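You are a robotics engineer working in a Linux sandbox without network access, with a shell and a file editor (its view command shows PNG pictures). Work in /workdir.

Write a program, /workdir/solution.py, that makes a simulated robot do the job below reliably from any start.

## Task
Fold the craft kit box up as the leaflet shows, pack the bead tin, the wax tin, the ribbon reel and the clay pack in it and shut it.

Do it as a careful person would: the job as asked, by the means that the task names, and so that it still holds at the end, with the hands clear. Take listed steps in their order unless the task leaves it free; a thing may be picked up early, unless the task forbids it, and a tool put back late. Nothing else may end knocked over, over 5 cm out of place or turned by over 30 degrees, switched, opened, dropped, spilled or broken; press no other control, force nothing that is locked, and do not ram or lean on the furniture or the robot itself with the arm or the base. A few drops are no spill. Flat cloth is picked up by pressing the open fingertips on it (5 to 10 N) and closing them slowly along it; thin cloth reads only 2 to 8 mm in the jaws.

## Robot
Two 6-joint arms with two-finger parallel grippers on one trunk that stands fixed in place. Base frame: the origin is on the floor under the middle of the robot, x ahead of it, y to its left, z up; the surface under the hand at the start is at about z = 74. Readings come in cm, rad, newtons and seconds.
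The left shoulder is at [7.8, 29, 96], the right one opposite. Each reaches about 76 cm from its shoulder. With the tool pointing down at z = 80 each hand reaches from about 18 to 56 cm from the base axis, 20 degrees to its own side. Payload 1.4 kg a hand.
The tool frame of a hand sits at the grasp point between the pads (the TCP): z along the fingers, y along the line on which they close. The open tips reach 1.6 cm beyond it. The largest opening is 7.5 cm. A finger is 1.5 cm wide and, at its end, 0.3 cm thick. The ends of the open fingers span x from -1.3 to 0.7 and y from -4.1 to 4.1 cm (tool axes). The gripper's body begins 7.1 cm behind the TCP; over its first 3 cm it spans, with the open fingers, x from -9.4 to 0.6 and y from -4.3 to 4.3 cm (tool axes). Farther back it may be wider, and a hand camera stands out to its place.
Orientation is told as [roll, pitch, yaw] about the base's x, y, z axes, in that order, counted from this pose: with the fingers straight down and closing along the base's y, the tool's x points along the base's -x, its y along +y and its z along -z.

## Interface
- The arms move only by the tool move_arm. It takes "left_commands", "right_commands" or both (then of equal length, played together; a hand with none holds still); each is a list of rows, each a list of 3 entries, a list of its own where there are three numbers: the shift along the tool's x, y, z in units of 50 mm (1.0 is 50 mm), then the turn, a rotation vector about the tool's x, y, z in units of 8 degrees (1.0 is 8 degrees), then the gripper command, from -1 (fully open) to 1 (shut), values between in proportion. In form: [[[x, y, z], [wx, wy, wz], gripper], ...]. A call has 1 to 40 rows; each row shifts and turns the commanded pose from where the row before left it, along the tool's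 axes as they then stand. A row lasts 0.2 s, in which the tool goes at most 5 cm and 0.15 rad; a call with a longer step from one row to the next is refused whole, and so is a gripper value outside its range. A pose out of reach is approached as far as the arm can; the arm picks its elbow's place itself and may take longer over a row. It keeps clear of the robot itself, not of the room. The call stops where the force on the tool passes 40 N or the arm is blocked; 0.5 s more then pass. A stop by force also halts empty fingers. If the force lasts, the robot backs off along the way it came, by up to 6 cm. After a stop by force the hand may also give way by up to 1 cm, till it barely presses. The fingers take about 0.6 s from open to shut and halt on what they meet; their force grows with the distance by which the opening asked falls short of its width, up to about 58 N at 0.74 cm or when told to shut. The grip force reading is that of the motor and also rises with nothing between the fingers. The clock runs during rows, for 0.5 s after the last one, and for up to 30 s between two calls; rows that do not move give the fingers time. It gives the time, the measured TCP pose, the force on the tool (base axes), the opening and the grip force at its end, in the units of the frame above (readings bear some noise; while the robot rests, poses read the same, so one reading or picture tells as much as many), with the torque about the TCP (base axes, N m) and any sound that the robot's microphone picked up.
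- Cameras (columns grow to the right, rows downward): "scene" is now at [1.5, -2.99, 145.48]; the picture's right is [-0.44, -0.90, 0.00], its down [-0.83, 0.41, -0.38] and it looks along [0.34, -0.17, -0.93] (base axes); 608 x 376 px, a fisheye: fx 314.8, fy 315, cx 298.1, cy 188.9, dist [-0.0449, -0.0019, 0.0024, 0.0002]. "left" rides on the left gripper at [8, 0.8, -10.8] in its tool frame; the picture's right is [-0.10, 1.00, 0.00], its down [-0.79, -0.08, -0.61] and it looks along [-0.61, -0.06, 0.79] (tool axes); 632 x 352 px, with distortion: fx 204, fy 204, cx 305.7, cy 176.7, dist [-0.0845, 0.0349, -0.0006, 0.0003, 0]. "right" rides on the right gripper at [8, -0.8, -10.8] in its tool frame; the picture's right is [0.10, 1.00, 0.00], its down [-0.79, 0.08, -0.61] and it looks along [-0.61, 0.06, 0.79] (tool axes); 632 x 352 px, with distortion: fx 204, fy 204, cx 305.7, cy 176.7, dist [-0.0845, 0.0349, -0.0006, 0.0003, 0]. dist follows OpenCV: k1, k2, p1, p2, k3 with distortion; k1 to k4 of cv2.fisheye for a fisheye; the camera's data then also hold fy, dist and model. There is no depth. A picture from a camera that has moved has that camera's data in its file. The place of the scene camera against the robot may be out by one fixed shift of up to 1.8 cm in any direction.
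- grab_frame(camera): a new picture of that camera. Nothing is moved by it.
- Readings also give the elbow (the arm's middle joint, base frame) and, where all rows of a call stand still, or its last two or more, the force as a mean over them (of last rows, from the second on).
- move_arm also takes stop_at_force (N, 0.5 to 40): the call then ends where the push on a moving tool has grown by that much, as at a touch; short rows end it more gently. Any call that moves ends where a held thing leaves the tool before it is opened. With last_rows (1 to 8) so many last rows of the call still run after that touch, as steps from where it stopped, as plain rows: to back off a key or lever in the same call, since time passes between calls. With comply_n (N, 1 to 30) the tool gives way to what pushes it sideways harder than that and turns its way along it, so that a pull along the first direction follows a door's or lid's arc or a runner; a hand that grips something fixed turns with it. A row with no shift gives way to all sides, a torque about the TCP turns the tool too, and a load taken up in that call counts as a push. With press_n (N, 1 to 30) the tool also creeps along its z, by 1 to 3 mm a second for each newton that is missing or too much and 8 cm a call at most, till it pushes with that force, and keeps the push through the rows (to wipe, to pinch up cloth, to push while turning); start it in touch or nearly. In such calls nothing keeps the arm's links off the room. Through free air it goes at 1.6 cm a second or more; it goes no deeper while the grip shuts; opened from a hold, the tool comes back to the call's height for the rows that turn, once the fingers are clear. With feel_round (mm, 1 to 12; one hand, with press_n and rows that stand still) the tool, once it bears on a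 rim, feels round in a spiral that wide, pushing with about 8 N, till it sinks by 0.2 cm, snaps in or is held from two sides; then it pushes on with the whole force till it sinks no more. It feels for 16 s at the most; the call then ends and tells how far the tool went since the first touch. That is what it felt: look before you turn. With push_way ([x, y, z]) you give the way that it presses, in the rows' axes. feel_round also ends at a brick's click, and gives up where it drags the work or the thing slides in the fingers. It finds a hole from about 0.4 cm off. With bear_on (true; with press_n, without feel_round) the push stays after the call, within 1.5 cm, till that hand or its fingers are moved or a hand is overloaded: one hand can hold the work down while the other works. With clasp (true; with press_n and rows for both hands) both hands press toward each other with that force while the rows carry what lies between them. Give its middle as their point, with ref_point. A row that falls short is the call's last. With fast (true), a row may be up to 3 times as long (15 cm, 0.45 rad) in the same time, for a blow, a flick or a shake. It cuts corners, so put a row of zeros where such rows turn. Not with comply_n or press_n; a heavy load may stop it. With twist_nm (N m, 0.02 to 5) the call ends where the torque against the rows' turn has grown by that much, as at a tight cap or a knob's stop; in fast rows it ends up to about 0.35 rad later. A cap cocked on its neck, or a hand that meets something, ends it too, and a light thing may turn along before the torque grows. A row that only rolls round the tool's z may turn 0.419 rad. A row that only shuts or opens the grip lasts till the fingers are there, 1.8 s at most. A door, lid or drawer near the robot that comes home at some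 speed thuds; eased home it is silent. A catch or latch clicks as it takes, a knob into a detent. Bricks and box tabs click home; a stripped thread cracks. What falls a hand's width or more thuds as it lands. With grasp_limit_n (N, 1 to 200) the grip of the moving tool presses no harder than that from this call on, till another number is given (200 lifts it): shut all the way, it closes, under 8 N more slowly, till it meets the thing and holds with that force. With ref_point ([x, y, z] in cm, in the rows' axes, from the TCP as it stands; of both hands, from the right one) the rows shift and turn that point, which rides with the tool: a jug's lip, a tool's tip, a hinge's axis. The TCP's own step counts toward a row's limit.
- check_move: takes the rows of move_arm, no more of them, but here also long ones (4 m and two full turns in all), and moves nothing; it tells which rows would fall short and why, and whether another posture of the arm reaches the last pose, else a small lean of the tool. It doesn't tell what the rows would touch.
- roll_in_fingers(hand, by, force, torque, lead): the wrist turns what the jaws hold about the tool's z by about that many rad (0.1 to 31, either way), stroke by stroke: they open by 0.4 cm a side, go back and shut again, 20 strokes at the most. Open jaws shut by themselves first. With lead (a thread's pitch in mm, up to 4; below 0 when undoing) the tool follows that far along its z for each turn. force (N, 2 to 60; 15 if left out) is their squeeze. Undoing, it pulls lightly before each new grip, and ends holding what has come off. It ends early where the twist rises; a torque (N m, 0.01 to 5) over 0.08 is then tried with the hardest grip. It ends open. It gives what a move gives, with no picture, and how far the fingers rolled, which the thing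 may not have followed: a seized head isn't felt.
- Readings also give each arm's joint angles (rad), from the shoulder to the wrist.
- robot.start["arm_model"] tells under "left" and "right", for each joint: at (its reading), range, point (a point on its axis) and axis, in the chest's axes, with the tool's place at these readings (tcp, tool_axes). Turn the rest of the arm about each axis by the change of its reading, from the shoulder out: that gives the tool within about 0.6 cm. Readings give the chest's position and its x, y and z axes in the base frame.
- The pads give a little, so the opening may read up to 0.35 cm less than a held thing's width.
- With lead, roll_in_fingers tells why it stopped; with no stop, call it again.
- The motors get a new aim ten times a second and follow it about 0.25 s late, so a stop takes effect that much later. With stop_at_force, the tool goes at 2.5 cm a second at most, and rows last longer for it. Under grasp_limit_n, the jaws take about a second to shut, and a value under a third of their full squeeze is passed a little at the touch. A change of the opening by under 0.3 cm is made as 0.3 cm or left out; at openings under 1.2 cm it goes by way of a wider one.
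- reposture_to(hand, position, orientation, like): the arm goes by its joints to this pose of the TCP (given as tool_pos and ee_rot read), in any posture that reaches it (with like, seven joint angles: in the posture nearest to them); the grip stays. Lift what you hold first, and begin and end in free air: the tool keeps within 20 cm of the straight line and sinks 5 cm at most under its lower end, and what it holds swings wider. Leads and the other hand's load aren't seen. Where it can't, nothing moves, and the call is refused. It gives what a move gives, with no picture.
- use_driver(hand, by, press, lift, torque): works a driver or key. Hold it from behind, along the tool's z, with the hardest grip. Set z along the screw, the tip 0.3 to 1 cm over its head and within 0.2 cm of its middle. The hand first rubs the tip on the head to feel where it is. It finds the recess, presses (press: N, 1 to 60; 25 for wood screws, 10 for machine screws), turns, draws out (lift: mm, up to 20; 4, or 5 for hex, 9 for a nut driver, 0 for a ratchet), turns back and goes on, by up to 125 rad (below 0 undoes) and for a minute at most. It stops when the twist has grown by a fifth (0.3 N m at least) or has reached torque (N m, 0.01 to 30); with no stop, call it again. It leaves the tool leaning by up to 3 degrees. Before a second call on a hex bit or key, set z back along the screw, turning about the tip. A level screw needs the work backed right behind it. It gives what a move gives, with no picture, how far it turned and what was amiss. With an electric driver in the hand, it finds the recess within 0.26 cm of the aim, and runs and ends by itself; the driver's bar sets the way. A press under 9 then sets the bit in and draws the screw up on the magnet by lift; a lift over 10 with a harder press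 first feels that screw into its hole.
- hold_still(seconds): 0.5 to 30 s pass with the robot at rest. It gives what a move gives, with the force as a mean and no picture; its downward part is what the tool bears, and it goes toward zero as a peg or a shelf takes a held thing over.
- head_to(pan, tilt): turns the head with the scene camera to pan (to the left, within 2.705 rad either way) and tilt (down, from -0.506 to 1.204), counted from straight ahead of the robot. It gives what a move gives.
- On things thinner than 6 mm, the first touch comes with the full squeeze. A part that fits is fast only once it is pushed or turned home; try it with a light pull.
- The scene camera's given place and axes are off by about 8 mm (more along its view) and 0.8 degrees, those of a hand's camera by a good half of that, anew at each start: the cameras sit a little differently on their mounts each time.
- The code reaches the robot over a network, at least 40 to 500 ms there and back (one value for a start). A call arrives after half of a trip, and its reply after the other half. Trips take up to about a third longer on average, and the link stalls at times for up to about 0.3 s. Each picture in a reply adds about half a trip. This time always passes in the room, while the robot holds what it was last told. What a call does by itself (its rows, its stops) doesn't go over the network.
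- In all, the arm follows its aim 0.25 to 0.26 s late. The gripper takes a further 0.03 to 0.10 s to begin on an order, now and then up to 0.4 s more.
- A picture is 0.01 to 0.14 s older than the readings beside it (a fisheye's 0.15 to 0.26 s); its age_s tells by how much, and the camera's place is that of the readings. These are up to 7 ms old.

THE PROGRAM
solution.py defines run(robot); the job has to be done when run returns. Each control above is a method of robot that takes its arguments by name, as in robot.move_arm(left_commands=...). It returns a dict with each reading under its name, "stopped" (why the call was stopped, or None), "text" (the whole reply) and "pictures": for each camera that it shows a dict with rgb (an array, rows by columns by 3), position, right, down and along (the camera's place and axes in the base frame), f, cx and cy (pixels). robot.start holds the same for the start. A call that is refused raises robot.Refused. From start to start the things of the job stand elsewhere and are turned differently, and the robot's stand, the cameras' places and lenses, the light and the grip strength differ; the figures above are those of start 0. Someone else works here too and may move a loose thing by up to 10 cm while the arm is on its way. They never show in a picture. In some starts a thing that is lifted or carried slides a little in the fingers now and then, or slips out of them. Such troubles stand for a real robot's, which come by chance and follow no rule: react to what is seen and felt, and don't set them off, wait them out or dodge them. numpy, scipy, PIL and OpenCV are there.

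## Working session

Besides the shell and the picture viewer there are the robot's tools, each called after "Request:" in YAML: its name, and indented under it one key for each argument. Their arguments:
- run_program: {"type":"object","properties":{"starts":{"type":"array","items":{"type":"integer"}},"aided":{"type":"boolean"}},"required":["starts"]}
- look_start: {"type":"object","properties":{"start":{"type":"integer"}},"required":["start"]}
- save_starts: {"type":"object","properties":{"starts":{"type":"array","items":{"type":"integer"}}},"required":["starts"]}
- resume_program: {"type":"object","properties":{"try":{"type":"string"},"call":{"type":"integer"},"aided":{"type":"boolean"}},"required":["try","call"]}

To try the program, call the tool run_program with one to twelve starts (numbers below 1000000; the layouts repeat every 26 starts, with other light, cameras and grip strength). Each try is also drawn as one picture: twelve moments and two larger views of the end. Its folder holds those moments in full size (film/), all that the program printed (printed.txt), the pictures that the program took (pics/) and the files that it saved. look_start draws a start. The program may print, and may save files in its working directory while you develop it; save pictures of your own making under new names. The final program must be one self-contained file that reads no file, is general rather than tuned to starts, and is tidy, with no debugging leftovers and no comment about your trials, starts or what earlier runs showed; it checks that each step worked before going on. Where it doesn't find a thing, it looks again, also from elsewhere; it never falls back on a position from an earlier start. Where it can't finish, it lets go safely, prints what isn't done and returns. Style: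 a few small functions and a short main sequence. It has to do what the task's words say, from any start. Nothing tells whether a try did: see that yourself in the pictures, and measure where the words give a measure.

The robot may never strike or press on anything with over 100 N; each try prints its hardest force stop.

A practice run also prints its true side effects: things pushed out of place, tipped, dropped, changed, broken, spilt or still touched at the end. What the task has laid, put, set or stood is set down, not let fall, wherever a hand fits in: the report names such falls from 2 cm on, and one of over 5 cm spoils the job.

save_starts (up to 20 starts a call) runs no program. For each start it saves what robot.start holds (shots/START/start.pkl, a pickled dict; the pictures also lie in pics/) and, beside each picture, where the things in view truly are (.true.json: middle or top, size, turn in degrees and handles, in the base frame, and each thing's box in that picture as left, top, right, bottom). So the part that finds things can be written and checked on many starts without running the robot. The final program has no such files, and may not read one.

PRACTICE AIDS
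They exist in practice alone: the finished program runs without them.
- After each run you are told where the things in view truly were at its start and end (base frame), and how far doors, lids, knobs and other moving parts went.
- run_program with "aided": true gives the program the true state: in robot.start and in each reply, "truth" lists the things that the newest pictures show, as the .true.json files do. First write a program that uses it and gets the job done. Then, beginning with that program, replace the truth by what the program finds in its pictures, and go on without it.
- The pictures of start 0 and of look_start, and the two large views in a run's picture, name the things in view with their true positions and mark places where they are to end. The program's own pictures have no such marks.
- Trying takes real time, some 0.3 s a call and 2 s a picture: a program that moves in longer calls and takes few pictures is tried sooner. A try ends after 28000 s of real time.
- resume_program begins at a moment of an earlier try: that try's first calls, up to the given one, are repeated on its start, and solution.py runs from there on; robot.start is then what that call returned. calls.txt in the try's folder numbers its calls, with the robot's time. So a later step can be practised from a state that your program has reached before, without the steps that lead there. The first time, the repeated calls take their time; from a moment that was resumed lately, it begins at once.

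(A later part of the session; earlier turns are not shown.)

```bash
cd /workdir; echo "s1"; awk '$1>=283 && $1<=305' runs/058_start1/moves.txt | cut -c1-200; echo s7; awk '$1>=250 && $1<=274' runs/058_start7/moves.txt | cut -c1-200;  echo s5; awk '$1>=262 && $1<=286' runs/058_start5/moves.txt | cut -c1-200
```

```text
s1
283 r rows 1 t648.3 at 35.6,-6.5,82.3 miss -0.2,-0.2,-0.5 lead -0.8,1.1,0.5 2 deg want -1,3,0 F 1,-4,1 w0.0/0.0 g39 [33.7 0.1 y110] 
284 r rows 1 t649.1 at 35.6,-6.5,82.3 miss -0.2,-0.2,-0.5 lead -0.7,1.3,0.9 3 deg want -1,2,2 F 2,-4,0 w0.0/0.0 g39 [33.7 0.1 y110] 
285 r rows 1 t650.0 at 35.6,-6.5,82.3 miss -0.1,-0.2,-0.4 lead -0.5,1.5,1.2 3 deg want -1,2,3 F 3,-4,-1 w0.0/0.0 g39 [33.7 0.1 y110] 
286 r rows 2 t651.1 at 35.2,-5.7,81.9 miss -0.1,-0.5,-0.3 lead -1.2,1.2,-0.4 3 deg want -1,3,0 F 2,-5,3 w0.0/0.0 g38 [33.7 0.1 y110] T25 I12 lfe95 rfe96
287 r rows 1 t652.0 at 35.2,-5.6,81.9 miss -0.1,-0.4,-0.3 lead -1.1,1.5,-0.1 4 deg want -1,3,0 F 1,-6,4 w0.0/0.0 g39 [33.7 0.1 y110] lfe98 rfe101
288 r rows 1 t652.8 at 35.2,-5.6,81.9 miss -0.1,-0.4,-0.3 lead -1.1,1.8,0.1 4 deg want -1,4,0 F 1,-6,1 w0.0/0.0 g39 [33.7 0.1 y110] lfe100 rfe104
289 r rows 2 t653.9 at 34.7,-4.1,81.6 miss -0.3,0.2,0.4 lead -0.9,0.1,-1.4 2 deg want -1,3,-1 F -0,-4,7 w3.0/3.0 g0 [33.7 0.1 y110] T48 lfe102 rfe109
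290 r rows 1 t654.8 at 34.7,-4.1,81.6 miss -0.3,0.2,0.4 lead -0.7,-0.2,-1.7 2 deg want -0,3,-3 F -0,-4,10 w3.0/3.0 g0 [33.7 0.1 y110] I10
291 r rows 1 t655.7 at 34.7,-4.1,81.6 miss -0.3,0.2,0.4 lead -0.4,-0.4,-1.9 2 deg want 0,3,-4 F -2,-4,9 w3.0/3.0 g0 [33.7 0.1 y110] T50 LS84
292 r rows 2 t656.7 at 34.4,-3.1,82.3 miss -0.4,0.7,2.4 lead -0.4,-1.8,-4.2 7 deg want 1,2,-4 F -4,-5,21 w4.8/4.8 g0 [33.7 0.1 y110] I5
293 r rows 2 t657.8 at 34.3,-3.1,82.2 miss -0.5,0.7,2.2 lead -0.1,-2.7,-5.3 10 deg want 3,4,-11 F -6,-8,27 w4.7/4.8 g0 [33.7 0.1 y110] 
294 r rows 1 t658.7 at 34.4,-3.1,82.2 miss -0.4,0.7,2.3 lead 0.1,-2.7,-5.3 10 deg want 3,4,-11 F -6,-7,28 w4.7/4.8 g0 [33.7 0.1 y110] 
295 r rows 1 t659.5 at 34.4,-3.1,82.2 miss -0.4,0.7,2.3 lead 0.2,-2.7,-5.3 10 deg want 3,4,-11 F -6,-8,28 w4.7/4.8 g0 [33.7 0.1 y110] 
296 r rows 2 t660.6 at 34.3,-2.8,81.8 miss -0.5,0.9,3.1 lead 0.3,-2.6,-5.3 11 deg want 2,2,-9 F -7,-9,31 w4.7/4.8 g0 [33.7 0.1 y110] T56 rfe111
297 r rows 1 t661.5 at 34.3,-2.8,81.7 miss -0.5,0.8,2.9 lead 0.5,-2.6,-5.4 11 deg want 3,3,-11 F -6,-8,31 w4.7/4.8 g0 [33.7 0.1 y110] 
298 r rows 1 t662.4 at 34.2,-2.8,81.6 miss -0.5,0.9,2.9 lead 0.6,-2.5,-5.3 11 deg want 3,3,-11 F -7,-9,31 w4.7/4.8 g0 [33.7 0.1 y110] 
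299 r rows 1 t663.2 at 34.3,-2.8,81.6 miss -0.5,0.9,2.9 lead 0.7,-2.4,-5.3 11 deg want 3,3,-11 F -7,-8,30 w4.7/4.8 g0 [33.7 0.1 y110] 
300 r rows 3 t664.5 at 34.3,-3.1,80.5 miss -0.6,0.9,3.1 lead 0.6,-3.0,-5.2 11 deg want 3,0,-9 F -9,-5,32 w4.1/4.2 g0 [33.7 0.1 y110] T67 I3
301 r rows 1 t665.4 at 34.3,-3.0,80.4 miss -0.6,1.0,3.1 lead 0.7,-2.8,-5.3 10 deg want 4,2,-11 F -10,-7,34 w4.1/4.2 g0 [33.7 0.1 y110] 
302 r rows 1 t666.3 at 34.3,-3.0,80.4 miss -0.6,1.0,3.1 lead 0.8,-2.5,-5.2 9 deg want 4,2,-11 F -10,-7,34 w4.1/4.2 g0 [33.7 0.1 y110] 
303 r rows 1 t667.2 at 34.3,-3.0,80.5 miss -0.6,1.0,3.1 lead 0.8,-2.4,-5.2 9 deg want 3,2,-11 F -10,-7,34 w4.1/4.2 g0 [33.7 0.1 y110] 
304 r rows 2 t668.2 at 34.6,-3.7,79.9 miss -0.5,1.1,3.4 lead 0.9,-2.8,-5.0 9 deg want 3,-0,-8 F -11,-6,32 w3.3/3.4 g0 [33.7 0.1 y110] T72 I5 rfe108
s7
250 r rows 1 t648.7 at 42.4,3.6,83.0 miss 0.4,0.4,0.2 lead 0.5,-0.2,-0.2 1 deg want 1,0,-0 F -3,-2,1 w0.0/0.0 g39 [47.1 9.8 y36] T6 I5
251 r rows 1 t650.0 at 42.1,3.3,82.8 miss 0.2,0.2,0.0 lead 0.4,-0.3,-0.3 1 deg want 1,-0,0 F -2,-1,1 w0.0/0.0 g39 [47.1 9.8 y36] F84
252 r rows 2 t651.4 at 42.6,3.5,81.4 miss -0.4,-0.3,-0.7 lead 0.7,-0.1,-0.2 1 deg want 1,0,-2 F -3,-1,1 w0.0/0.0 g39 [47.1 9.8 y36] F90 T4 I4 lfe90
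253 r rows 1 t652.6 at 42.7,3.5,81.5 miss -0.4,-0.3,-0.7 lead 1.1,0.2,0.4 2 deg want 1,0,-1 F -3,-2,-1 w0.0/0.0 g39 [47.1 9.8 y36] 
254 r rows 1 t653.8 at 42.7,3.5,81.5 miss -0.3,-0.3,-0.7 lead 1.4,0.4,0.9 3 deg want 1,-0,1 F -2,-2,0 w0.0/0.0 g39 [47.1 9.8 y36] 
255 r rows 1 t655.0 at 42.7,3.5,81.5 miss -0.3,-0.3,-0.6 lead 1.7,0.7,1.4 4 deg want 1,-0,2 F -3,0,-1 w0.0/0.0 g39 [47.1 9.8 y36] 
256 r rows 2 t656.4 at 42.9,3.5,80.8 miss -1.0,-0.8,-0.4 lead 0.7,0.1,-1.0 2 deg want 1,-0,-1 F -4,-2,4 w3.0/3.0 g0 [47.2 9.8 y36] T9 I6 lfe95 rfe92
257 r rows 1 t657.7 at 42.9,3.5,80.7 miss -0.9,-0.8,-0.5 lead 1.5,0.7,-0.4 4 deg want 3,2,-2 F -4,-5,7 w3.0/3.0 g0 [47.2 9.8 y36] lfe99 rfe94
258 r rows 1 t658.8 at 43.1,3.6,80.7 miss -0.8,-0.7,-0.5 lead 2.1,1.2,0.1 6 deg want 5,3,-3 F -6,-5,7 w3.0/3.0 g0 [47.2 9.8 y36] T12 lfe111 rfe98
259 r rows 1 t660.0 at 43.2,3.7,80.7 miss -0.6,-0.6,-0.5 lead 2.5,1.7,0.7 7 deg want 6,5,-4 F -8,-7,7 w3.0/3.0 g0 [47.2 9.8 y36] F92 T14 lfe114
260 r rows 2 t661.5 at 44.2,4.3,80.2 miss -0.2,-0.3,0.2 lead 0.2,0.0,-1.8 1 deg want 4,3,-4 F -4,-5,10 w4.8/4.8 g0 [47.5 10.1 y38] T48 I8
261 r rows 2 t663.0 at 44.2,4.4,80.0 miss -0.2,-0.3,1.3 lead -0.4,-0.4,-3.1 3 deg want 2,1,-4 F -8,-8,15 w4.8/4.8 g0 [47.6 10.1 y38] T54 lfe117
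262 r rows 2 t664.4 at 44.3,4.4,79.9 miss -0.2,-0.3,1.2 lead -0.4,-0.3,-3.8 3 deg want 4,4,-9 F -11,-9,18 w4.8/4.8 g0 [47.6 10.1 y38] T56 rfe100
263 r rows 1 t665.6 at 44.3,4.4,79.8 miss -0.1,-0.3,1.1 lead -0.3,-0.1,-3.8 2 deg want 5,5,-10 F -11,-9,18 w4.8/4.8 g0 [47.6 10.1 y38] T58
264 r rows 1 t666.8 at 44.3,4.4,79.8 miss -0.1,-0.2,1.1 lead -0.2,-0.0,-3.6 2 deg want 5,5,-10 F -12,-10,18 w4.8/4.8 g0 [47.6 10.1 y38] T60
265 r rows 3 t669.0 at 44.3,4.5,79.6 miss 0.2,0.0,2.3 lead -1.7,-1.2,-5.4 6 deg want 2,2,-8 F -7,-7,19 w4.1/4.2 g0 [47.6 10.1 y38] T67 lfe111 RS84
266 r rows 1 t670.4 at 44.3,4.5,79.5 miss 0.2,0.0,2.1 lead -1.7,-1.1,-5.8 5 deg want 3,4,-11 F -9,-7,22 w4.1/4.2 g0 [47.6 10.1 y38] T70 lfe109 rfe102
267 r rows 1 t671.6 at 44.4,4.5,79.5 miss 0.3,0.0,2.1 lead -1.4,-0.9,-5.5 5 deg want 3,4,-11 F -9,-8,21 w4.1/4.2 g0 [47.6 10.1 y38] T73 lfe106 RS86
268 r rows 1 t672.8 at 44.4,4.6,79.4 miss 0.3,0.1,2.1 lead -1.3,-0.9,-5.4 4 deg want 3,4,-11 F -7,-7,20 w4.1/4.2 g0 [47.6 10.1 y38] T76 lfe104
269 r rows 2 t674.3 at 44.3,4.5,79.3 miss 0.9,0.5,2.8 lead -2.6,-1.7,-5.7 8 deg want 1,2,-8 F -5,-6,18 w3.4/3.4 g0 [47.6 10.1 y38] T83 I6 RS88
270 r rows 2 t675.6 at 44.2,4.6,79.2 miss 0.8,0.6,2.7 lead -2.9,-2.1,-6.7 8 deg want 1,3,-12 F -6,-6,21 w3.4/3.4 g0 [47.6 10.1 y38] T86
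271 r rows 1 t677.0 at 44.2,4.7,79.2 miss 0.8,0.7,2.7 lead -2.7,-2.1,-6.6 8 deg want 2,3,-12 F -5,-6,21 w3.4/3.4 g0 [47.6 10.1 y38] 
272 r rows 1 t678.3 at 44.2,4.6,79.2 miss 0.8,0.6,2.7 lead -2.6,-2.1,-6.6 8 deg want 2,3,-12 F -6,-6,22 w3.4/3.4 g0 [47.6 10.1 y38] T88 RS90
273 r rows 4 t680.6 at 43.4,4.0,79.2 miss 1.6,1.0,4.0 lead -1.4,-0.8,-3.5 3 deg want 0,0,0 F -1,-3,14 w2.1/2.2 g0 [47.6 10.1 y38] I4
s5
262 r rows 3 t606.8 at 40.0,2.7,82.8 miss 0.6,0.4,0.1 lead 0.7,0.3,0.3 2 deg want 2,2,-1 F -4,-2,1 w0.0/0.0 g42 [43.9 9.5 y42] F91 T9 lfe90 rfe91
263 r rows 1 t607.8 at 40.0,2.7,82.8 miss 0.6,0.4,0.1 lead 0.3,0.0,0.1 1 deg want 1,1,0 F -3,-1,1 w0.0/0.0 g41 [43.9 9.5 y42] 
264 r rows 1 t608.7 at 39.7,2.5,82.7 miss 0.3,0.2,-0.1 lead 0.2,-0.1,0.1 1 deg want 0,-1,1 F -2,-1,0 w0.0/0.0 g42 [43.9 9.5 y42] T6
265 r rows 2 t609.9 at 39.5,2.3,80.9 miss -0.9,-0.7,-1.3 lead 1.2,0.6,0.7 3 deg want 1,0,-1 F -4,-2,1 w0.0/0.0 g41 [43.9 9.5 y42] T8
266 r rows 1 t610.8 at 39.5,2.3,80.9 miss -0.9,-0.7,-1.3 lead 1.9,1.2,1.8 6 deg want 1,0,1 F -4,-3,0 w0.0/0.0 g42 [43.9 9.5 y42] 
267 r rows 1 t611.8 at 39.6,2.3,80.9 miss -0.8,-0.7,-1.2 lead 2.6,1.8,3.0 9 deg want 2,1,2 F -4,-3,-1 w0.0/0.0 g41 [43.9 9.5 y42] 
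268 r rows 1 t612.7 at 39.7,2.4,81.0 miss -0.7,-0.7,-1.1 lead 3.2,2.4,4.1 11 deg want 2,1,4 F -4,-4,-0 w0.0/0.0 g41 [43.9 9.5 y42] lfe92
269 r rows 2 t613.8 at 40.8,3.5,81.2 miss -0.3,-0.1,-0.0 lead 1.1,0.5,0.1 5 deg want 1,1,1 F -4,-4,4 w3.0/3.0 g0 [44.2 9.6 y44] T30 I11 lfe109 rfe96
270 r rows 2 t615.0 at 41.7,4.4,80.4 miss 0.1,0.3,0.4 lead -0.6,-1.0,-2.0 2 deg want 0,-0,-1 F -2,-2,5 w4.8/4.8 g0 [44.2 9.6 y44] T54 I14 RS82 rfe99
271 r rows 1 t615.9 at 41.7,4.4,80.2 miss 0.2,0.4,0.3 lead -0.8,-1.3,-2.2 3 deg want 1,-0,-1 F -2,-2,6 w4.8/4.8 g0 [44.2 9.6 y44] T57
272 r rows 2 t617.1 at 41.8,4.6,79.4 miss 0.1,0.5,0.7 lead -1.2,-1.8,-2.8 6 deg want -0,-1,-2 F -4,-4,8 w4.8/4.8 g0 [44.2 9.6 y44] T59 I31 RS84
273 r rows 1 t618.1 at 41.8,4.5,79.4 miss 0.2,0.4,0.6 lead -1.4,-2.2,-3.2 7 deg want -0,-1,-3 F -4,-3,8 w4.8/4.8 g0 [44.2 9.6 y44] lfe106
274 r rows 1 t619.0 at 41.8,4.4,79.3 miss 0.2,0.3,0.5 lead -1.6,-2.5,-3.6 8 deg want 0,-1,-4 F -2,-2,9 w4.8/4.8 g0 [44.2 9.6 y44] T61
275 r rows 1 t619.9 at 41.8,4.4,79.2 miss 0.2,0.3,0.5 lead -1.9,-2.9,-3.9 9 deg want 0,-1,-5 F -2,-1,8 w4.8/4.8 g1 [44.2 9.6 y44] T63 lfe103
276 r rows 3 t621.3 at 41.6,4.3,77.4 miss 0.2,0.4,0.0 lead -3.1,-3.7,-3.6 12 deg want -1,-2,-5 F -1,1,6 w4.2/4.2 g2 [44.2 9.6 y44] T87 I39 lfe93 RS89 rfe93
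277 r rows 2 t622.4 at 41.1,3.9,76.7 miss 0.3,0.6,0.2 lead -3.6,-3.9,-3.2 13 deg want -3,-3,-4 F 1,2,5 w3.4/3.4 g2 [44.2 9.6 y43] F88 T92 I53 lfe90 rfe90
278 r rows 1 t623.4 at 40.8,3.5,76.4 miss 0.1,0.2,-0.1 lead -3.7,-4.0,-3.0 12 deg want -3,-4,-3 F 0,3,5 w3.4/3.4 g2 [44.2 9.6 y43] I64
279 r rows 3 t625.3 at 40.3,3.1,75.7 miss 1.0,0.9,0.5 lead -0.8,-0.8,-0.1 1 deg want 0,0,0 F 2,1,3 w2.2/2.2 g2 [44.1 9.6 y43] T88 I71
280 r rows 3 t626.6 at 40.0,2.8,75.8 miss 0.9,0.8,0.0 lead -1.1,-1.0,0.4 2 deg want 0,0,0 F 2,1,2 w1.3/0.0 g56 [44.1 9.6 y43] T73 I98
281 r rows 3 t627.9 at 39.2,2.1,75.9 miss 0.2,0.2,0.1 lead -0.1,-0.1,0.5 5 deg want 0,0,0 F 7,4,3 w1.2/0.0 g51 [43.8 8.6 y39] T70 I106
282 r rows 8 t630.8 at 39.3,2.0,75.6 miss 0.4,0.2,-0.2 lead -0.8,-1.0,-1.7 4 deg want 0,0,-4 F -5,-5,3 w0.9/0.0 g56 [44.1 8.8 y41] F90 T73
283 r rows 9 t633.5 at 41.5,-0.0,80.5 miss 0.4,0.3,-0.4 lead 0.1,-0.3,1.7 2 deg want 0,0,0 F 0,-0,-0 w3.0/3.0 g0 [44.1 8.9 y41] 
284 l rows 10 t636.5 at 39.0,17.0,82.5 miss 0.5,0.2,0.0 lead -0.1,-0.4,1.0 1 deg want 0,0,0 F 2,0,-1 w3.0/3.0 g0 [44.0 8.9 y41] 
```

```bash
cd /workdir; cut -c1-200 runs/032_start0/log.txt | tail -40; ls dev/old; grep -n -A25 "def lock\|def seat" dev/old/ops*.py | head -80
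```

```text
low t596 r at -6.0,-2.7,2.7 err -0.3,0.3,1.7 F 1,-1,3 w4.2 | box 47.4 15.1 74.1 y0 t0 LS90 rfe89 F87 I44 T87 lbe90 RS89 lfe89 rbe87
in t597 r at -6.7,-2.7,2.5 err -0.1,0.3,1.6 F -0,-0,3 w2.4 | box 47.4 15.1 74.1 y0 t0 rfe90 F88 I55 T97 RS90 lfe90
S25 t599 r at -6.9,-2.7,2.5 err -0.1,0.3,1.6 F -2,-1,4 w1.9 | box 47.4 15.1 74.1 y0 t0 F89 I64 T96
S40 t600 r at -6.9,-2.7,2.5 err -0.1,0.3,1.6 F -2,-1,5 w1.9 | box 47.4 15.1 74.1 y0 t0 T95
S200 t602 r at -6.9,-2.7,2.5 err -0.1,0.3,1.6 F -4,-0,3 w1.8 | box 47.4 15.1 74.1 y0 t0 I69 T92
l6 t603 r at -6.9,-2.7,2.5 err 0.1,0.3,1.4 F -3,-1,3 w1.8 | box 47.4 15.1 74.1 y0 t0 I70 T91
l12 t604 r at -7.1,-2.7,2.6 err -0.1,0.3,1.5 F 0,2,6 w1.4 | box 47.4 15.1 74.1 y0 t0 I94 T76
l-4 t607 r at -7.6,-2.9,2.3 err -0.6,-0.4,1.2 F 4,8,12 w0.8 | box 47.4 14.8 74.1 y1 t0 F90 I109 T71 RS88
   SOUND heard: click, click
open t608 r at -8.8,-5.0,0.6 err -1.8,-2.5,-0.5 F 4,5,7 w3.1 | box 47.3 14.7 74.1 y1 t0 I100 T80 RS89
moved t619 l at 1.9,8.6,1.9 err 0.1,-0.2,0.3 F 2,-1,2 w0.2 | box 42.0 15.7 74.2 y2 t0 I98
PLAN tip left {'u': 2, 'slant': 40} cost 1177 slack -0.14 mount -2.4 gap 99.0
4.2
held t629 l at 1.8,8.6,1.9 err -0.1,-0.1,-0.1 F -1,0,0 w0.2 | box 42.2 15.7 74.3 y3 t1 
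k0 t630 l at 2.0,8.4,2.9 err 0.2,-0.1,-0.0 F -0,0,0 w0.2 | box 40.7 16.0 75.6 y5 t9 B7
k1 t632 l at 2.1,8.5,4.0 err 0.6,-0.2,0.2 F -1,0,0 w0.2 | box 39.3 16.1 77.1 y6 t18 B11
k2 t633 l at 2.1,8.5,4.6 err 1.4,-0.4,0.1 F 0,0,2 w0.2 | box 38.7 16.3 78.3 y7 t26 B18
k3 t635 l at 2.0,8.6,5.3 err 2.2,-0.5,-0.1 F -0,0,2 w0.2 | box 37.5 16.6 79.5 y8 t39 lbe89 B33
k4 t636 l at 1.9,8.7,5.4 err 2.5,-0.7,-0.5 F 0,0,3 w0.2 | box 35.9 17.0 80.3 y9 t53 B53 rbe86 lw1
k5 t638 l at 1.4,8.8,5.7 err 1.5,-0.6,-0.2 F -0,-1,4 w0.2 | box 33.6 17.5 81.3 y10 t70 B70 rbe88
k6 t639 l at 0.9,8.7,5.0 err 3.1,-0.8,-0.7 F -17,6,34 w0.2 | box 37.0 17.9 81.9 y10 t91 T81 lbe106 B91 rbe105
k7 t642 l at 2.1,8.6,5.6 err 0.0,-0.4,-0.0 F 1,-1,4 w0.2 | box 29.0 17.2 81.2 y11 t66 lbe89 B66 rbe88
k8 t644 l at 2.5,8.4,5.1 err 0.1,-0.5,0.6 F -2,-0,10 w0.2 | box 26.8 16.9 79.9 y11 t45 B46 rbe86
k9 t646 l at 2.6,8.5,4.8 err -2.2,0.1,1.4 F -8,2,27 w0.2 | box 26.2 16.8 79.2 y10 t40 B44
k10 t646 l at 2.6,8.5,4.8 err -2.5,0.2,2.8 F -8,1,27 w0.2 | box 26.2 16.8 79.2 y10 t39 
open t648 l at 3.9,8.8,3.8 err -1.6,0.5,1.8 F 0,-0,0 w4.0 | box 25.8 16.7 78.5 y10 t35 B35
up t651 l at 10.6,8.8,24.3 err 6.8,0.1,2.3 F -1,0,-0 w4.0 | box 25.8 16.7 78.5 y10 t35 
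end t653 l at 11.7,11.3,24.6 err 5.2,-1.1,0.6 F -1,0,-1 w4.0 | box 25.8 16.7 78.5 y10 t35 
[('craft kit box left lid wing', 0.8), ('craft kit box lid', -0.3)]
base0.py
base1.py
devlib.py
dry.py
e1.py
e10.py
e11.py
e12.py
e13.py
e14.py
e15.py
e16.py
e17.py
e18.py
e19.py
e2.py
e20.py
e21.py
e22.py
e23.py
e24.py
e25.py
e26.py
e27.py
e28.py
e29.py
e3.py
e30.py
e31.py
e32.py
e33.py
e34.py
e35.py
e4.py
e5.py
e6.py
e7.py
e8.py
e9.py
fit1.py
fit2.py
geo.py
kin.py
ops1.py
ops2.py
ops3.py
ops4.py
ops5.py
ops6.py
p1_motion.py
p2_model.py
p3_vision.py
top.py
vt.py
vz.py
```

```bash
cd /workdir; ls runs/058_start5 runs/058_start5/film | head -20; for s in 2 8 12; do echo s$s; n=$(grep " lock c" runs/058_start$s/log.txt | sed 's/ lock c\([0-9]*\).*/\1/'); awk -v n=$n '$1>=n-12 && $1<=n' runs/058_start$s/moves.txt | cut -c1-200; done; echo; awk '$1>=481 && $1<=489' runs/058_start8/moves.txt | cut -c1-200
```

```text
runs/058_start5:
calls.txt
cp_back.pkl
cp_down.pkl
cp_ears.pkl
cp_front.pkl
cp_pack.pkl
cp_shut.pkl
cp_sides.pkl
cp_tuck.pkl
cp_wings.pkl
film
film.png
log.txt
look000l.jpg
look000s.jpg
look001l.jpg
look002l.jpg
look002s.jpg
look003l.jpg
s2
287 r rows 3 t701.2 at 47.4,1.5,78.0 miss 0.2,0.2,0.7 lead -5.0,-2.9,-4.5 13 deg want -4,-1,-5 F 2,-0,7 w4.2/4.2 g2 [51.8 6.4 y24] T92 I24 RS90 rfe92
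288 r rows 1 t702.3 at 47.2,1.4,77.7 miss 0.0,0.1,0.4 lead -5.1,-3.1,-4.6 14 deg want -3,-1,-6 F 2,0,8 w4.2/4.2 g2 [51.7 6.4 y24] I32
289 r rows 2 t703.6 at 46.6,1.3,77.1 miss 0.2,0.3,0.6 lead -5.3,-3.1,-3.9 14 deg want -4,-1,-4 F 1,1,5 w3.5/3.4 g3 [51.6 6.4 y23] T94 I49 rfe90
290 r rows 1 t704.7 at 46.2,1.2,76.5 miss -0.2,0.1,0.0 lead -5.2,-3.2,-3.8 14 deg want -4,-1,-5 F 1,1,6 w3.5/3.4 g2 [51.5 6.3 y23] F89 I63
291 r rows 3 t706.8 at 45.6,0.9,75.9 miss 1.0,0.5,0.7 lead -0.9,-0.4,-0.1 1 deg want 0,0,0 F 1,2,2 w2.2/2.2 g3 [51.4 6.3 y22] I66
292 r rows 3 t708.8 at 45.3,0.8,76.1 miss 0.8,0.5,0.3 lead -1.1,-0.6,0.2 2 deg want 0,0,0 F 2,2,1 w1.3/0.0 g52 [51.4 6.3 y22] T73 I99
293 r rows 3 t710.3 at 44.1,0.2,76.1 miss -0.2,-0.0,0.3 lead 0.2,0.1,0.3 3 deg want 0,0,0 F 6,4,2 w1.3/0.0 g52 [50.6 5.3 y19] T69 I105
294 r rows 8 t712.9 at 44.4,-0.2,75.9 miss 0.2,-0.4,0.1 lead -0.9,-0.4,-2.0 3 deg want 0,0,-4 F -6,-5,3 w0.9/0.0 g51 [50.9 5.2 y21] F90 T76
295 r rows 9 t715.8 at 45.5,-1.6,81.2 miss 0.3,-0.0,-0.3 lead 0.0,0.2,1.6 2 deg want 0,0,0 F 1,-0,-1 w3.0/3.0 g0 [50.9 5.2 y21] I102
296 l rows 11 t719.1 at 46.8,14.3,81.8 miss -0.3,0.5,-0.5 lead 0.4,-0.6,1.5 1 deg want 0,0,0 F -0,-0,-1 w3.0/3.0 g0 [50.6 5.6 y20] 
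s8
293 r rows 1 t701.3 at 34.2,3.3,77.5 miss -0.1,0.1,0.1 lead -2.1,-3.8,-4.3 12 deg want -1,-3,-9 F -0,1,8 w4.2/4.2 g2 [37.4 7.8 y64] T79 I49
294 r rows 2 t702.5 at 33.8,2.4,76.0 miss -0.0,-0.1,-0.5 lead -2.3,-3.4,-2.7 10 deg want -2,-4,-6 F 0,3,4 w3.5/3.4 g2 [37.4 7.7 y64] F89 T94 I66
295 r rows 1 t703.6 at 33.8,2.3,76.0 miss -0.1,-0.2,-0.5 lead -2.2,-3.2,-2.4 10 deg want -2,-4,-5 F 0,3,4 w3.5/3.4 g2 [37.4 7.7 y63] 
296 r rows 1 t704.6 at 33.8,2.4,76.0 miss -0.1,-0.1,-0.4 lead -2.1,-3.1,-2.1 9 deg want -2,-4,-4 F 1,2,4 w3.5/3.4 g2 [37.4 7.7 y63] 
297 r rows 3 t706.1 at 33.6,1.7,76.0 miss 0.6,0.8,0.8 lead -0.5,-0.8,-0.5 2 deg want 0,0,0 F 2,1,3 w2.2/2.2 g2 [37.4 7.7 y63] I64
298 r rows 3 t708.0 at 33.5,1.5,76.0 miss 0.6,0.8,0.2 lead -0.8,-1.0,0.2 2 deg want 0,0,0 F 2,-0,1 w1.7/0.0 g46 [37.4 7.7 y63] T86 I79
299 r rows 3 t709.6 at 33.3,1.3,76.1 miss 0.5,0.7,0.3 lead -0.4,-0.7,0.2 1 deg want 0,0,0 F 4,4,1 w1.4/0.0 g31 [37.3 7.4 y62] T74 I97
300 r rows 8 t712.6 at 33.0,0.9,75.9 miss 0.2,0.5,0.1 lead -0.2,-1.0,-1.9 5 deg want 0,0,-4 F -4,-3,4 w0.9/0.0 g51 [37.3 7.4 y62] F90 T77 I103
301 r rows 8 t715.2 at 35.1,0.3,81.4 miss 0.4,0.5,-0.1 lead 0.1,-0.6,1.1 2 deg want 0,0,0 F 1,0,1 w3.0/3.0 g0 [37.3 7.4 y62] I101
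302 l rows 11 t718.4 at 31.5,15.3,82.4 miss 0.3,0.0,0.2 lead 0.3,0.0,0.7 1 deg want 0,0,0 F -1,0,0 w3.0/3.0 g0 [37.3 7.4 y62] 
s12
316 l rows 1 t656.5 at 42.3,7.9,78.7 miss 0.0,-0.1,-0.0 lead -3.3,1.7,-3.4 11 deg want -2,1,-6 F 2,-1,6 w4.8/4.8 g2 [48.0 6.2 y-30] F87 T88 LS90 lfe100
317 l rows 3 t657.7 at 42.0,8.1,77.7 miss -0.0,-0.1,0.3 lead -4.0,2.0,-3.5 13 deg want -3,2,-6 F 2,-2,7 w4.2/4.2 g2 [48.0 6.2 y-30] T93 I33 lfe90
318 l rows 2 t658.8 at 41.4,8.4,77.0 miss 0.2,-0.2,0.5 lead -4.4,2.0,-3.1 13 deg want -4,2,-4 F 4,-1,6 w3.5/3.4 g2 [47.9 6.3 y-30] I53
319 l rows 1 t659.7 at 41.1,8.5,76.6 miss -0.1,-0.0,0.1 lead -4.3,2.1,-3.0 12 deg want -4,2,-5 F 3,-3,6 w3.5/3.4 g2 [47.9 6.3 y-30] F89 I65
320 l rows 3 t660.9 at 40.7,8.9,76.0 miss 1.1,-0.6,0.8 lead -1.0,0.5,-0.6 3 deg want 0,0,0 F 2,-2,2 w2.2/2.2 g3 [47.9 6.3 y-30] 
321 l rows 3 t662.1 at 40.5,9.0,76.1 miss 1.1,-0.5,0.3 lead -1.5,0.7,0.0 4 deg want 0,0,0 F 1,-1,-1 w1.8/0.0 g47 [47.8 6.3 y-30] T89 I74
322 l rows 3 t663.4 at 40.1,9.2,76.2 miss 0.9,-0.4,0.4 lead -0.8,0.3,0.1 1 deg want 0,0,0 F 4,-3,0 w1.5/0.0 g32 [47.5 6.6 y-29] T76 I93
323 l rows 8 t666.1 at 39.6,9.4,76.0 miss 0.5,-0.3,0.2 lead -0.8,0.9,-1.9 5 deg want 0,0,-4 F -2,-0,4 w0.8/0.0 g52 [47.5 6.6 y-28] F90 I104
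324 l rows 8 t668.5 at 40.7,11.4,81.2 miss 0.3,0.1,-0.3 lead 0.2,0.1,1.3 2 deg want 0,0,0 F 0,-0,-0 w3.0/3.0 g0 [47.5 6.6 y-28] I102
325 r rows 10 t671.4 at 42.1,-1.5,82.0 miss 0.2,-0.2,-0.2 lead 0.1,0.4,1.6 2 deg want 0,0,0 F -0,1,-0 w3.0/3.0 g0 [47.5 6.6 y-28] 

481 l rows 14 t1216.8 at 36.8,4.1,82.8 miss 0.0,-0.6,-0.0 lead 0.4,-0.4,-0.7 0 deg want 0,-2,-3 F -2,2,2 w0.0/0.0 g39 [37.5 3.1 y102] B90 L61
485 r rows 11 t1221.7 at 40.3,-8.1,84.6 miss 0.5,0.5,0.2 lead -0.3,-0.3,0.9 2 deg want 0,0,0 F -0,0,0 w0.0/0.0 g34 [37.5 3.1 y102] 
486 l rows 25 t1227.5 at 35.1,4.5,81.4 miss -2.0,0.7,1.5 lead 0.9,1.2,-5.7 5 deg want 0,-2,-16 F -5,6,25 w0.0/0.0 g38 [36.8 5.2 y102] T82 I97 B86 L78 tk87
486 r rows 25 t1227.5 at 38.9,-1.3,80.6 miss 0.4,1.9,1.2 lead -0.9,-0.0,-1.6 1 deg want -1,4,0 F -0,-2,3 w0.0/0.0 g34 [36.8 5.2 y102] 
487 r rows 9 t1230.2 at 40.2,-8.1,84.4 miss 0.5,0.5,-0.0 lead -0.1,-0.5,1.1 2 deg want 0,0,0 F -0,0,0 w0.0/0.0 g34 [36.8 5.1 y102] 
488 l rows 7 t1232.4 at 36.6,4.9,80.8 miss -0.9,3.1,1.7 lead -1.7,0.2,-6.9 4 deg want 0,-0,-16 F 0,9,33 w0.0/0.0 g38 [36.8 5.1 y102] T85 I94
```

```bash
cd /workdir; for a in "0 264 275" "1 274 282" "7 240 250" "5 253 262" "2 262 274" "8 273 284" "3 257 268" "12 296 306"; do set -- $a; echo s$1; awk -v a=$2 -v b=$3 '$1>=a && $1<=b' runs/058_start$1/moves.txt | cut -c1-170; done
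```

```text
s0
264 l rows 9 t622.5 at 43.1,18.5,81.9 miss 0.2,0.1,-0.5 lead 0.5,-0.3,0.0 1 deg want 0,0,0 F -0,1,0 w4.0/4.0 g0 [47.1 10.0 y30] 
266 l rows 9 t626.2 at 43.8,17.9,76.3 miss 0.4,0.1,-0.2 lead 0.2,-0.3,-0.3 1 deg want 0,0,0 F -2,1,1 w0.2/0.0 g58 [47.2 9.9 y30] LS89
267 l rows 5 t628.0 at 43.8,18.0,76.0 miss 0.4,0.1,-0.5 lead -1.5,1.0,-4.2 5 deg want 0,0,-18 F -0,2,19 w0.2/0.0 g58 [47.2 9.9 y30] 
268 r rows 30 t634.8 at 30.5,-2.9,87.6 miss -0.3,-0.2,-0.2 lead -0.2,0.1,-0.9 1 deg want 0,0,0 F 0,-0,0 w0.0/0.0 g41 [47.2 9.9 y30] 
270 l rows 10 t638.1 at 45.5,18.6,78.0 miss 1.2,0.2,-0.0 lead -1.3,-0.1,-0.3 4 deg want 0,0,0 F -2,0,2 w0.2/0.0 g58 [48.0 9.8 y29 t16] B-4
271 r rows 7 t640.3 at 30.3,-3.2,81.3 miss -0.6,-0.4,-0.4 lead 0.1,0.1,-0.5 1 deg want 0,0,0 F -0,-0,1 w0.0/0.0 g42 [47.9 9.8 y28 t16] 
272 l rows 22 t645.5 at 44.6,18.4,76.4 miss 1.2,0.5,-0.0 lead -1.0,-0.6,0.4 2 deg want 0,0,0 F 4,1,1 w0.2/0.0 g57 [48.4 10.5 y32] F64 T8 I7 B-1 lfe87
272 r rows 22 t645.5 at 39.4,2.2,82.7 miss -0.1,-0.0,0.2 lead 1.8,1.1,0.9 4 deg want 2,1,0 F -3,-3,1 w0.0/0.0 g42 [48.4 10.5 y32] 
273 l rows 5 t647.2 at 44.5,18.5,76.0 miss 1.1,0.6,-0.4 lead -2.6,0.6,-3.3 6 deg want 0,0,-18 F 4,2,15 w0.2/0.0 g58 [48.4 10.5 y32] RS80
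274 r rows 3 t648.6 at 42.1,3.9,83.2 miss 0.2,0.3,0.4 lead 1.1,0.3,-0.1 1 deg want 2,1,-1 F -3,-2,1 w0.0/0.0 g42 [48.4 10.5 y32] F85 lfe89 rfe88
275 r rows 1 t649.6 at 42.1,3.9,83.2 miss 0.2,0.3,0.4 lead 0.9,-0.0,-0.5 1 deg want 2,1,-1 F -2,-1,1 w0.0/0.0 g42 [48.4 10.5 y32] 
s1
274 l rows 9 t629.8 at 40.1,6.4,76.1 miss -0.3,0.1,-0.3 lead -0.3,0.2,-0.8 1 deg want 0,0,0 F 1,-0,3 w0.2/0.0 g56 [33.9 -0.2 y111] RS90
275 l rows 5 t631.5 at 39.8,6.8,75.8 miss -0.6,0.5,-0.6 lead -6.2,4.4,-5.1 16 deg want 0,0,-18 F 0,1,20 w0.2/0.0 g55 [33.9 -0.2 y111] 
276 r rows 10 t634.2 at 40.2,-18.2,87.4 miss -0.2,-0.2,-0.4 lead -0.2,0.3,-0.6 2 deg want 0,0,0 F -1,-1,1 w0.0/0.0 g39 [33.9 -0.2 y111] 
278 l rows 10 t637.3 at 39.6,7.5,77.3 miss -0.5,0.4,-0.3 lead 0.4,-0.3,0.8 3 deg want 0,0,0 F -0,0,3 w0.2/0.0 g55 [33.6 0.1 y112 t17] 
279 r rows 7 t639.3 at 39.7,-18.3,81.6 miss -0.4,-0.1,-0.2 lead -0.1,0.0,-0.7 1 deg want 0,0,0 F -1,1,0 w0.0/0.0 g40 [33.7 -0.1 y112 t17] 
280 l rows 22 t644.4 at 40.1,6.4,76.2 miss -0.3,0.1,-0.2 lead 0.3,-0.1,-0.3 1 deg want 0,0,0 F -3,2,1 w0.2/0.0 g55 [33.8 0.0 y110] F75 T6 I5 B2
280 r rows 22 t644.4 at 36.4,-8.9,82.2 miss -0.3,0.0,-0.4 lead -0.7,0.5,-0.4 2 deg want -1,2,0 F 0,-3,-0 w0.0/0.0 g38 [33.8 0.0 y110] 
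281 l rows 5 t646.1 at 39.8,6.9,75.8 miss -0.6,0.6,-0.6 lead -5.5,4.0,-4.7 15 deg want 0,0,-18 F -1,3,16 w0.2/0.0 g56 [33.7 0.1 y110] 
282 r rows 3 t647.4 at 35.6,-6.6,82.2 miss -0.2,-0.2,-0.5 lead -0.9,0.9,0.2 2 deg want -1,3,-1 F 1,-3,1 w0.0/0.0 g39 [33.7 0.1 y110] F91 T10 I7 lfe90
s7
241 l rows 9 t622.8 at 42.9,17.5,76.2 miss -0.3,-0.0,-0.3 lead 0.1,0.0,-0.6 1 deg want 0,0,0 F -1,2,3 w0.2/0.0 g54 [45.6 9.2 y33] LS90
242 l rows 5 t624.8 at 42.8,17.6,76.0 miss -0.3,0.1,-0.4 lead -1.8,1.3,-4.5 5 deg want 0,0,-18 F 0,1,19 w0.2/0.0 g54 [45.6 9.2 y33] 
243 r rows 32 t632.2 at 31.3,-3.9,87.2 miss -0.1,-0.3,-0.6 lead -0.4,0.2,-0.4 2 deg want 0,0,0 F 0,-0,1 w0.0/0.0 g39 [45.6 9.2 y33] 
245 l rows 10 t635.9 at 45.0,18.1,78.2 miss 1.0,0.1,0.1 lead -1.0,0.0,-0.4 4 deg want 0,0,0 F -1,0,0 w0.2/0.0 g54 [47.1 9.2 y32 t15] B-6
246 r rows 7 t638.3 at 30.9,-4.1,81.1 miss -0.4,-0.4,-0.6 lead -0.3,0.2,-0.3 1 deg want 0,0,0 F 0,0,1 w0.0/0.0 g38 [46.8 9.1 y32 t16] 
247 l rows 22 t643.7 at 43.9,17.8,76.4 miss 0.7,0.3,-0.1 lead -0.6,-0.4,0.4 2 deg want 0,0,0 F 2,2,0 w0.2/0.0 g54 [47.1 9.8 y36] F62 T8 I7 B-1 lfe88
247 r rows 22 t643.7 at 39.7,1.8,82.5 miss -0.0,0.1,-0.0 lead 1.7,1.1,1.1 5 deg want 2,1,0 F -2,-2,1 w0.0/0.0 g39 [47.1 9.8 y36] 
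248 l rows 5 t645.8 at 43.8,18.0,76.0 miss 0.7,0.5,-0.4 lead -2.3,0.8,-3.3 6 deg want 0,0,-18 F 2,2,14 w0.2/0.0 g54 [47.1 9.8 y36] F65
249 r rows 3 t647.5 at 42.5,3.8,83.1 miss 0.5,0.6,0.3 lead 0.8,0.1,0.1 1 deg want 2,2,-1 F -3,-1,0 w0.0/0.0 g39 [47.1 9.8 y36] F86 rfe89
250 r rows 1 t648.7 at 42.4,3.6,83.0 miss 0.4,0.4,0.2 lead 0.5,-0.2,-0.2 1 deg want 1,0,-0 F -3,-2,1 w0.0/0.0 g39 [47.1 9.8 y36] T6 I5
s5
254 l rows 9 t585.0 at 39.1,16.7,76.5 miss 0.6,-0.1,0.1 lead 0.1,-0.2,-0.5 1 deg want 0,0,0 F -1,2,1 w0.2/0.0 g57 [43.2 9.0 y40] LS90
255 l rows 5 t586.7 at 39.1,16.8,76.3 miss 0.6,0.0,-0.1 lead -1.6,1.3,-3.7 5 deg want 0,0,-18 F 0,2,18 w0.2/0.0 g58 [43.2 9.0 y40] 
256 r rows 28 t593.1 at 30.1,-5.4,87.8 miss 0.4,0.4,0.0 lead -0.6,-0.2,0.3 2 deg want 0,0,0 F 2,1,-0 w0.0/0.0 g41 [43.2 9.0 y40] 
258 l rows 10 t596.3 at 40.1,17.7,78.2 miss 0.8,0.3,0.2 lead -0.8,-0.2,-0.4 3 deg want 0,0,0 F -3,0,1 w0.2/0.0 g57 [43.4 9.2 y39 t16] B-3
259 r rows 7 t598.5 at 29.4,-5.8,81.1 miss -0.4,0.0,-0.7 lead -0.3,-0.2,-0.1 1 deg want 0,0,0 F 0,-0,1 w0.0/0.0 g42 [43.4 9.2 y39 t17] 
260 l rows 22 t603.7 at 39.4,17.0,76.6 miss 0.9,0.3,0.2 lead -0.8,-0.3,0.1 2 deg want 0,0,0 F 3,1,2 w0.2/0.0 g57 [43.9 9.5 y42] F72 T7 I6 B-1 lfe88
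260 r rows 22 t603.7 at 37.6,0.9,82.4 miss 0.3,0.3,-0.1 lead 1.5,0.8,1.2 5 deg want 2,1,0 F -3,-2,1 w0.0/0.0 g42 [43.9 9.5 y42] 
261 l rows 5 t605.5 at 39.4,17.2,76.4 miss 0.9,0.4,-0.1 lead -2.4,1.0,-2.9 6 deg want 0,0,-18 F 4,3,16 w0.2/0.0 g57 [43.9 9.5 y42] LS88
262 r rows 3 t606.8 at 40.0,2.7,82.8 miss 0.6,0.4,0.1 lead 0.7,0.3,0.3 2 deg want 2,2,-1 F -4,-2,1 w0.0/0.0 g42 [43.9 9.5 y42] F91 T9 lfe90 rfe91
s2
263 l rows 10 t658.2 at 48.9,14.2,76.5 miss 0.3,-0.1,0.1 lead 0.3,-0.2,-0.5 1 deg want 0,0,0 F -2,2,0 w0.2/0.0 g55 [50.6 5.7 y20] LS89
264 l rows 5 t660.2 at 48.7,14.2,76.2 miss 0.2,-0.1,-0.3 lead -4.4,1.5,-5.4 10 deg want 0,0,-18 F -1,1,20 w0.2/0.0 g54 [50.6 5.7 y20] 
265 r rows 28 t666.8 at 32.7,-3.8,87.6 miss 0.2,-0.1,-0.2 lead -0.7,0.1,-0.8 2 deg want 0,0,0 F 0,0,1 w0.0/0.0 g38 [50.6 5.7 y20] 
267 l rows 10 t670.6 at 50.5,14.8,78.4 miss 0.9,0.1,0.3 lead -1.1,0.0,-0.7 4 deg want 0,0,0 F -2,0,1 w0.2/0.0 g56 [51.2 5.8 y19 t16] B-7
268 r rows 7 t672.9 at 32.9,-4.1,81.4 miss -0.1,-0.3,-0.4 lead -0.3,-0.1,-0.6 1 deg want 0,0,0 F 1,1,2 w0.0/0.0 g38 [51.2 5.8 y19 t16] 
269 l rows 22 t678.2 at 49.6,14.8,76.7 miss 1.0,0.4,0.2 lead -0.8,-0.6,0.3 2 deg want 0,0,0 F 4,0,2 w0.2/0.0 g54 [51.7 6.4 y23] F70 T8 I7 B-1 lfe88
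269 r rows 22 t678.2 at 42.6,-0.2,82.8 miss 0.4,0.2,0.3 lead 1.4,0.7,0.7 4 deg want 2,1,0 F -2,-1,-1 w0.0/0.0 g39 [51.7 6.4 y23] 
270 l rows 5 t680.2 at 49.3,14.8,76.2 miss 0.7,0.4,-0.2 lead -5.3,1.0,-4.4 12 deg want 0,0,-18 F 4,1,17 w0.2/0.0 g55 [51.6 6.4 y23] 
271 r rows 3 t681.7 at 45.7,0.6,83.3 miss 0.9,0.2,0.5 lead 0.5,0.2,-0.2 1 deg want 3,1,-1 F -3,-1,-0 w0.0/0.0 g38 [51.6 6.4 y23] F90 lfe90 rfe90
272 r rows 1 t682.8 at 45.5,0.5,83.1 miss 0.7,0.1,0.4 lead -0.0,0.1,-0.6 1 deg want 1,1,-1 F -2,-1,1 w0.0/0.0 g39 [51.6 6.4 y23] T6 I5
273 r rows 1 t683.9 at 45.1,0.3,82.8 miss 0.2,-0.1,0.1 lead -0.1,0.3,-0.6 1 deg want 0,1,-1 F -2,-1,0 w0.0/0.0 g37 [51.6 6.4 y23] F88
274 r rows 2 t685.2 at 45.1,0.3,81.1 miss -0.8,-0.6,-1.1 lead 0.8,0.3,-0.1 1 deg want 1,1,-2 F -3,-1,1 w0.0/0.0 g38 [51.6 6.4 y23] F90
s8
274 l rows 10 t673.7 at 31.1,15.3,77.6 miss 0.2,0.5,-0.0 lead -0.1,-0.5,-0.2 2 deg want 0,0,0 F -2,0,3 w0.2/0.0 g51 [37.0 7.6 y61 t16] B-2
275 r rows 7 t675.9 at 26.7,-10.0,81.6 miss -0.3,0.1,-0.1 lead -0.5,-0.1,-0.5 1 deg want 0,0,0 F 0,0,0 w0.0/0.0 g37 [36.9 7.6 y61 t17] 
276 l rows 22 t681.1 at 30.7,14.4,76.4 miss 0.3,0.5,-0.0 lead -0.4,-0.3,0.0 1 deg want 0,0,0 F 3,0,-0 w0.2/0.0 g51 [37.4 7.8 y63] F69 T8 I6 B0 lfe88
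276 r rows 22 t681.1 at 32.3,-1.2,82.5 miss 0.6,0.1,-0.1 lead 0.7,0.8,0.3 3 deg want 1,2,0 F -2,-2,0 w0.0/0.0 g36 [37.4 7.8 y63] 
277 l rows 5 t682.9 at 30.6,14.5,76.2 miss 0.1,0.5,-0.2 lead -2.6,1.4,-2.0 6 deg want 0,0,-18 F 2,2,16 w0.2/0.0 g51 [37.4 7.8 y64] F71
278 r rows 3 t684.3 at 34.0,1.4,82.9 miss 0.9,0.4,0.1 lead 0.1,0.5,-0.3 1 deg want 1,2,-1 F -2,-3,0 w0.0/0.0 g36 [37.4 7.8 y64] F90 lfe90 rfe91
279 r rows 1 t685.3 at 33.8,1.4,82.9 miss 0.7,0.4,0.1 lead -0.5,0.2,-0.5 1 deg want 0,2,-1 F -0,-2,-1 w0.0/0.0 g36 [37.4 7.8 y64] T6
280 r rows 1 t686.3 at 33.3,1.2,82.8 miss 0.3,0.1,0.1 lead -0.7,0.1,-0.5 1 deg want -1,1,-0 F -2,-1,-1 w0.0/0.0 g37 [37.4 7.8 y64] F88 rfe89
281 r rows 2 t687.5 at 33.2,1.7,81.6 miss -0.4,-0.5,-0.6 lead 0.6,0.8,-0.3 2 deg want 0,2,-2 F -4,-3,2 w0.0/0.0 g36 [37.4 7.8 y64] F91 T9 rfe91
282 r rows 1 t688.6 at 33.2,1.7,81.6 miss -0.4,-0.4,-0.6 lead 0.9,1.1,0.1 3 deg want 0,2,-1 F -4,-4,1 w0.0/0.0 g36 [37.4 7.8 y64] 
283 r rows 1 t689.6 at 33.3,1.7,81.7 miss -0.4,-0.4,-0.5 lead 1.2,1.5,0.6 5 deg want 1,3,-1 F -4,-5,1 w0.0/0.0 g36 [37.4 7.8 y64] 
284 r rows 1 t690.6 at 33.3,1.8,81.7 miss -0.3,-0.4,-0.5 lead 1.5,1.8,1.0 6 deg want 1,3,0 F -3,-5,-0 w0.0/0.0 g36 [37.4 7.8 y64] 
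s3
258 l rows 9 t589.7 at 39.1,12.9,75.9 miss -0.6,0.2,-0.6 lead -0.2,0.0,-0.4 1 deg want 0,0,0 F -1,1,4 w0.2/0.0 g49 [33.7 4.5 y120] RS90
259 l rows 5 t591.4 at 38.8,13.6,75.5 miss -0.8,0.9,-1.0 lead -6.4,2.9,-3.9 15 deg want 0,0,-18 F 1,-0,21 w0.2/0.0 g50 [33.7 4.5 y120] 
260 r rows 10 t594.1 at 43.0,-11.5,87.4 miss -0.2,-0.2,-0.4 lead 0.7,0.6,0.1 2 deg want 0,0,0 F -2,-0,-0 w0.0/0.0 g37 [33.7 4.5 y120] 
262 l rows 10 t597.3 at 38.5,14.1,77.1 miss -0.6,0.5,-0.5 lead 0.6,-0.5,1.0 3 deg want 0,0,0 F -1,-0,2 w0.2/0.0 g50 [33.5 4.9 y120 t17] B-2
263 r rows 7 t599.4 at 42.7,-11.5,81.7 miss -0.4,-0.1,-0.1 lead -0.2,0.1,-1.0 1 deg want 0,0,0 F 0,0,0 w0.0/0.0 g37 [33.5 4.8 y120 t18] 
264 l rows 22 t604.6 at 39.3,13.0,76.0 miss -0.3,0.3,-0.4 lead 0.2,-0.3,-0.0 2 deg want 0,0,0 F -2,2,1 w0.2/0.0 g50 [33.8 4.7 y118] F76 T6 I5 B2 rfe89
264 r rows 22 t604.6 at 37.9,-2.9,82.5 miss -0.4,-0.1,-0.0 lead -0.6,0.7,-0.1 2 deg want -1,2,0 F 1,-1,0 w0.0/0.0 g37 [33.8 4.7 y118] 
265 l rows 5 t606.3 at 38.9,13.5,75.6 miss -0.7,0.8,-0.8 lead -5.9,2.7,-3.6 15 deg want 0,0,-18 F -1,3,20 w0.2/0.0 g50 [33.7 4.8 y119] 
266 r rows 3 t607.6 at 36.5,-0.7,82.4 miss -0.4,-0.3,-0.4 lead -0.7,1.0,0.8 2 deg want -1,2,-1 F 3,-3,1 w0.0/0.0 g37 [33.7 4.8 y119] F91 T10 I8 lfe92
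267 r rows 1 t608.5 at 36.5,-0.7,82.4 miss -0.4,-0.3,-0.4 lead -0.4,1.3,1.0 3 deg want -1,3,-1 F 2,-3,0 w0.0/0.0 g37 [33.7 4.8 y119] 
268 r rows 1 t609.4 at 36.5,-0.7,82.4 miss -0.3,-0.3,-0.3 lead -0.2,1.5,1.3 3 deg want -1,3,-0 F 2,-3,1 w0.0/0.0 g37 [33.7 4.8 y119] 
s12
296 l rows 14 t631.2 at 28.4,15.6,87.7 miss -0.1,0.3,-0.1 lead -0.1,-0.5,0.3 2 deg want 0,0,0 F 1,0,-1 w0.0/0.0 g37 [46.5 6.4 y-28] 
298 r rows 10 t634.2 at 44.9,-2.5,78.4 miss 0.6,0.1,0.4 lead -0.7,-0.3,-0.8 3 deg want 0,0,0 F -3,-2,0 w0.2/0.0 g52 [47.1 7.0 y-27 t16] B-7
299 l rows 7 t636.2 at 27.9,15.5,81.2 miss -0.6,0.3,-0.6 lead -0.2,-0.4,0.0 1 deg want 0,0,0 F 1,0,2 w0.0/0.0 g37 [47.0 7.0 y-27 t16] 
300 l rows 22 t641.2 at 37.3,10.9,82.2 miss -0.1,0.3,-0.3 lead 1.9,-0.5,0.9 5 deg want 2,-1,0 F -3,1,1 w0.0/0.0 g37 [47.9 6.2 y-30] F64 T8 I7 B0 LS73 lfe80 rfe88
300 r rows 22 t641.2 at 44.3,-2.3,76.7 miss 1.0,-0.2,0.3 lead -0.8,0.4,0.3 1 deg want 0,0,0 F 3,-0,2 w0.2/0.0 g52 [47.9 6.2 y-30] 
301 r rows 5 t642.9 at 44.1,-2.3,76.3 miss 0.7,-0.3,-0.2 lead -4.3,-2.1,-5.0 10 deg want 0,0,-18 F 3,-2,17 w0.2/0.0 g52 [47.9 6.2 y-30] 
302 l rows 3 t644.1 at 40.3,9.6,82.7 miss 0.6,0.3,-0.0 lead 0.9,-0.5,0.1 1 deg want 3,-1,-1 F -3,1,1 w0.0/0.0 g37 [47.9 6.2 y-30] F87 lfe89
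303 l rows 1 t644.9 at 40.2,9.5,82.7 miss 0.4,0.1,-0.0 lead 0.6,-0.6,0.1 1 deg want 2,-2,-1 F -2,1,1 w0.0/0.0 g36 [47.9 6.2 y-30] T6 I5
304 l rows 2 t646.0 at 40.5,9.2,81.7 miss -0.3,0.4,-0.5 lead 1.6,-0.5,0.2 3 deg want 2,-2,-2 F -4,2,1 w0.0/0.0 g37 [47.9 6.2 y-30] F91 T8 lfe92 rfe90
305 l rows 1 t646.8 at 40.5,9.1,81.7 miss -0.3,0.4,-0.5 lead 1.8,-0.8,0.6 4 deg want 2,-2,-2 F -5,3,1 w0.0/0.0 g36 [47.9 6.2 y-30] 
306 l rows 1 t647.6 at 40.6,9.1,81.7 miss -0.3,0.3,-0.5 lead 2.0,-1.1,1.0 5 deg want 3,-3,-1 F -4,3,1 w0.0/0.0 g37 [47.9 6.2 y-30] 
```

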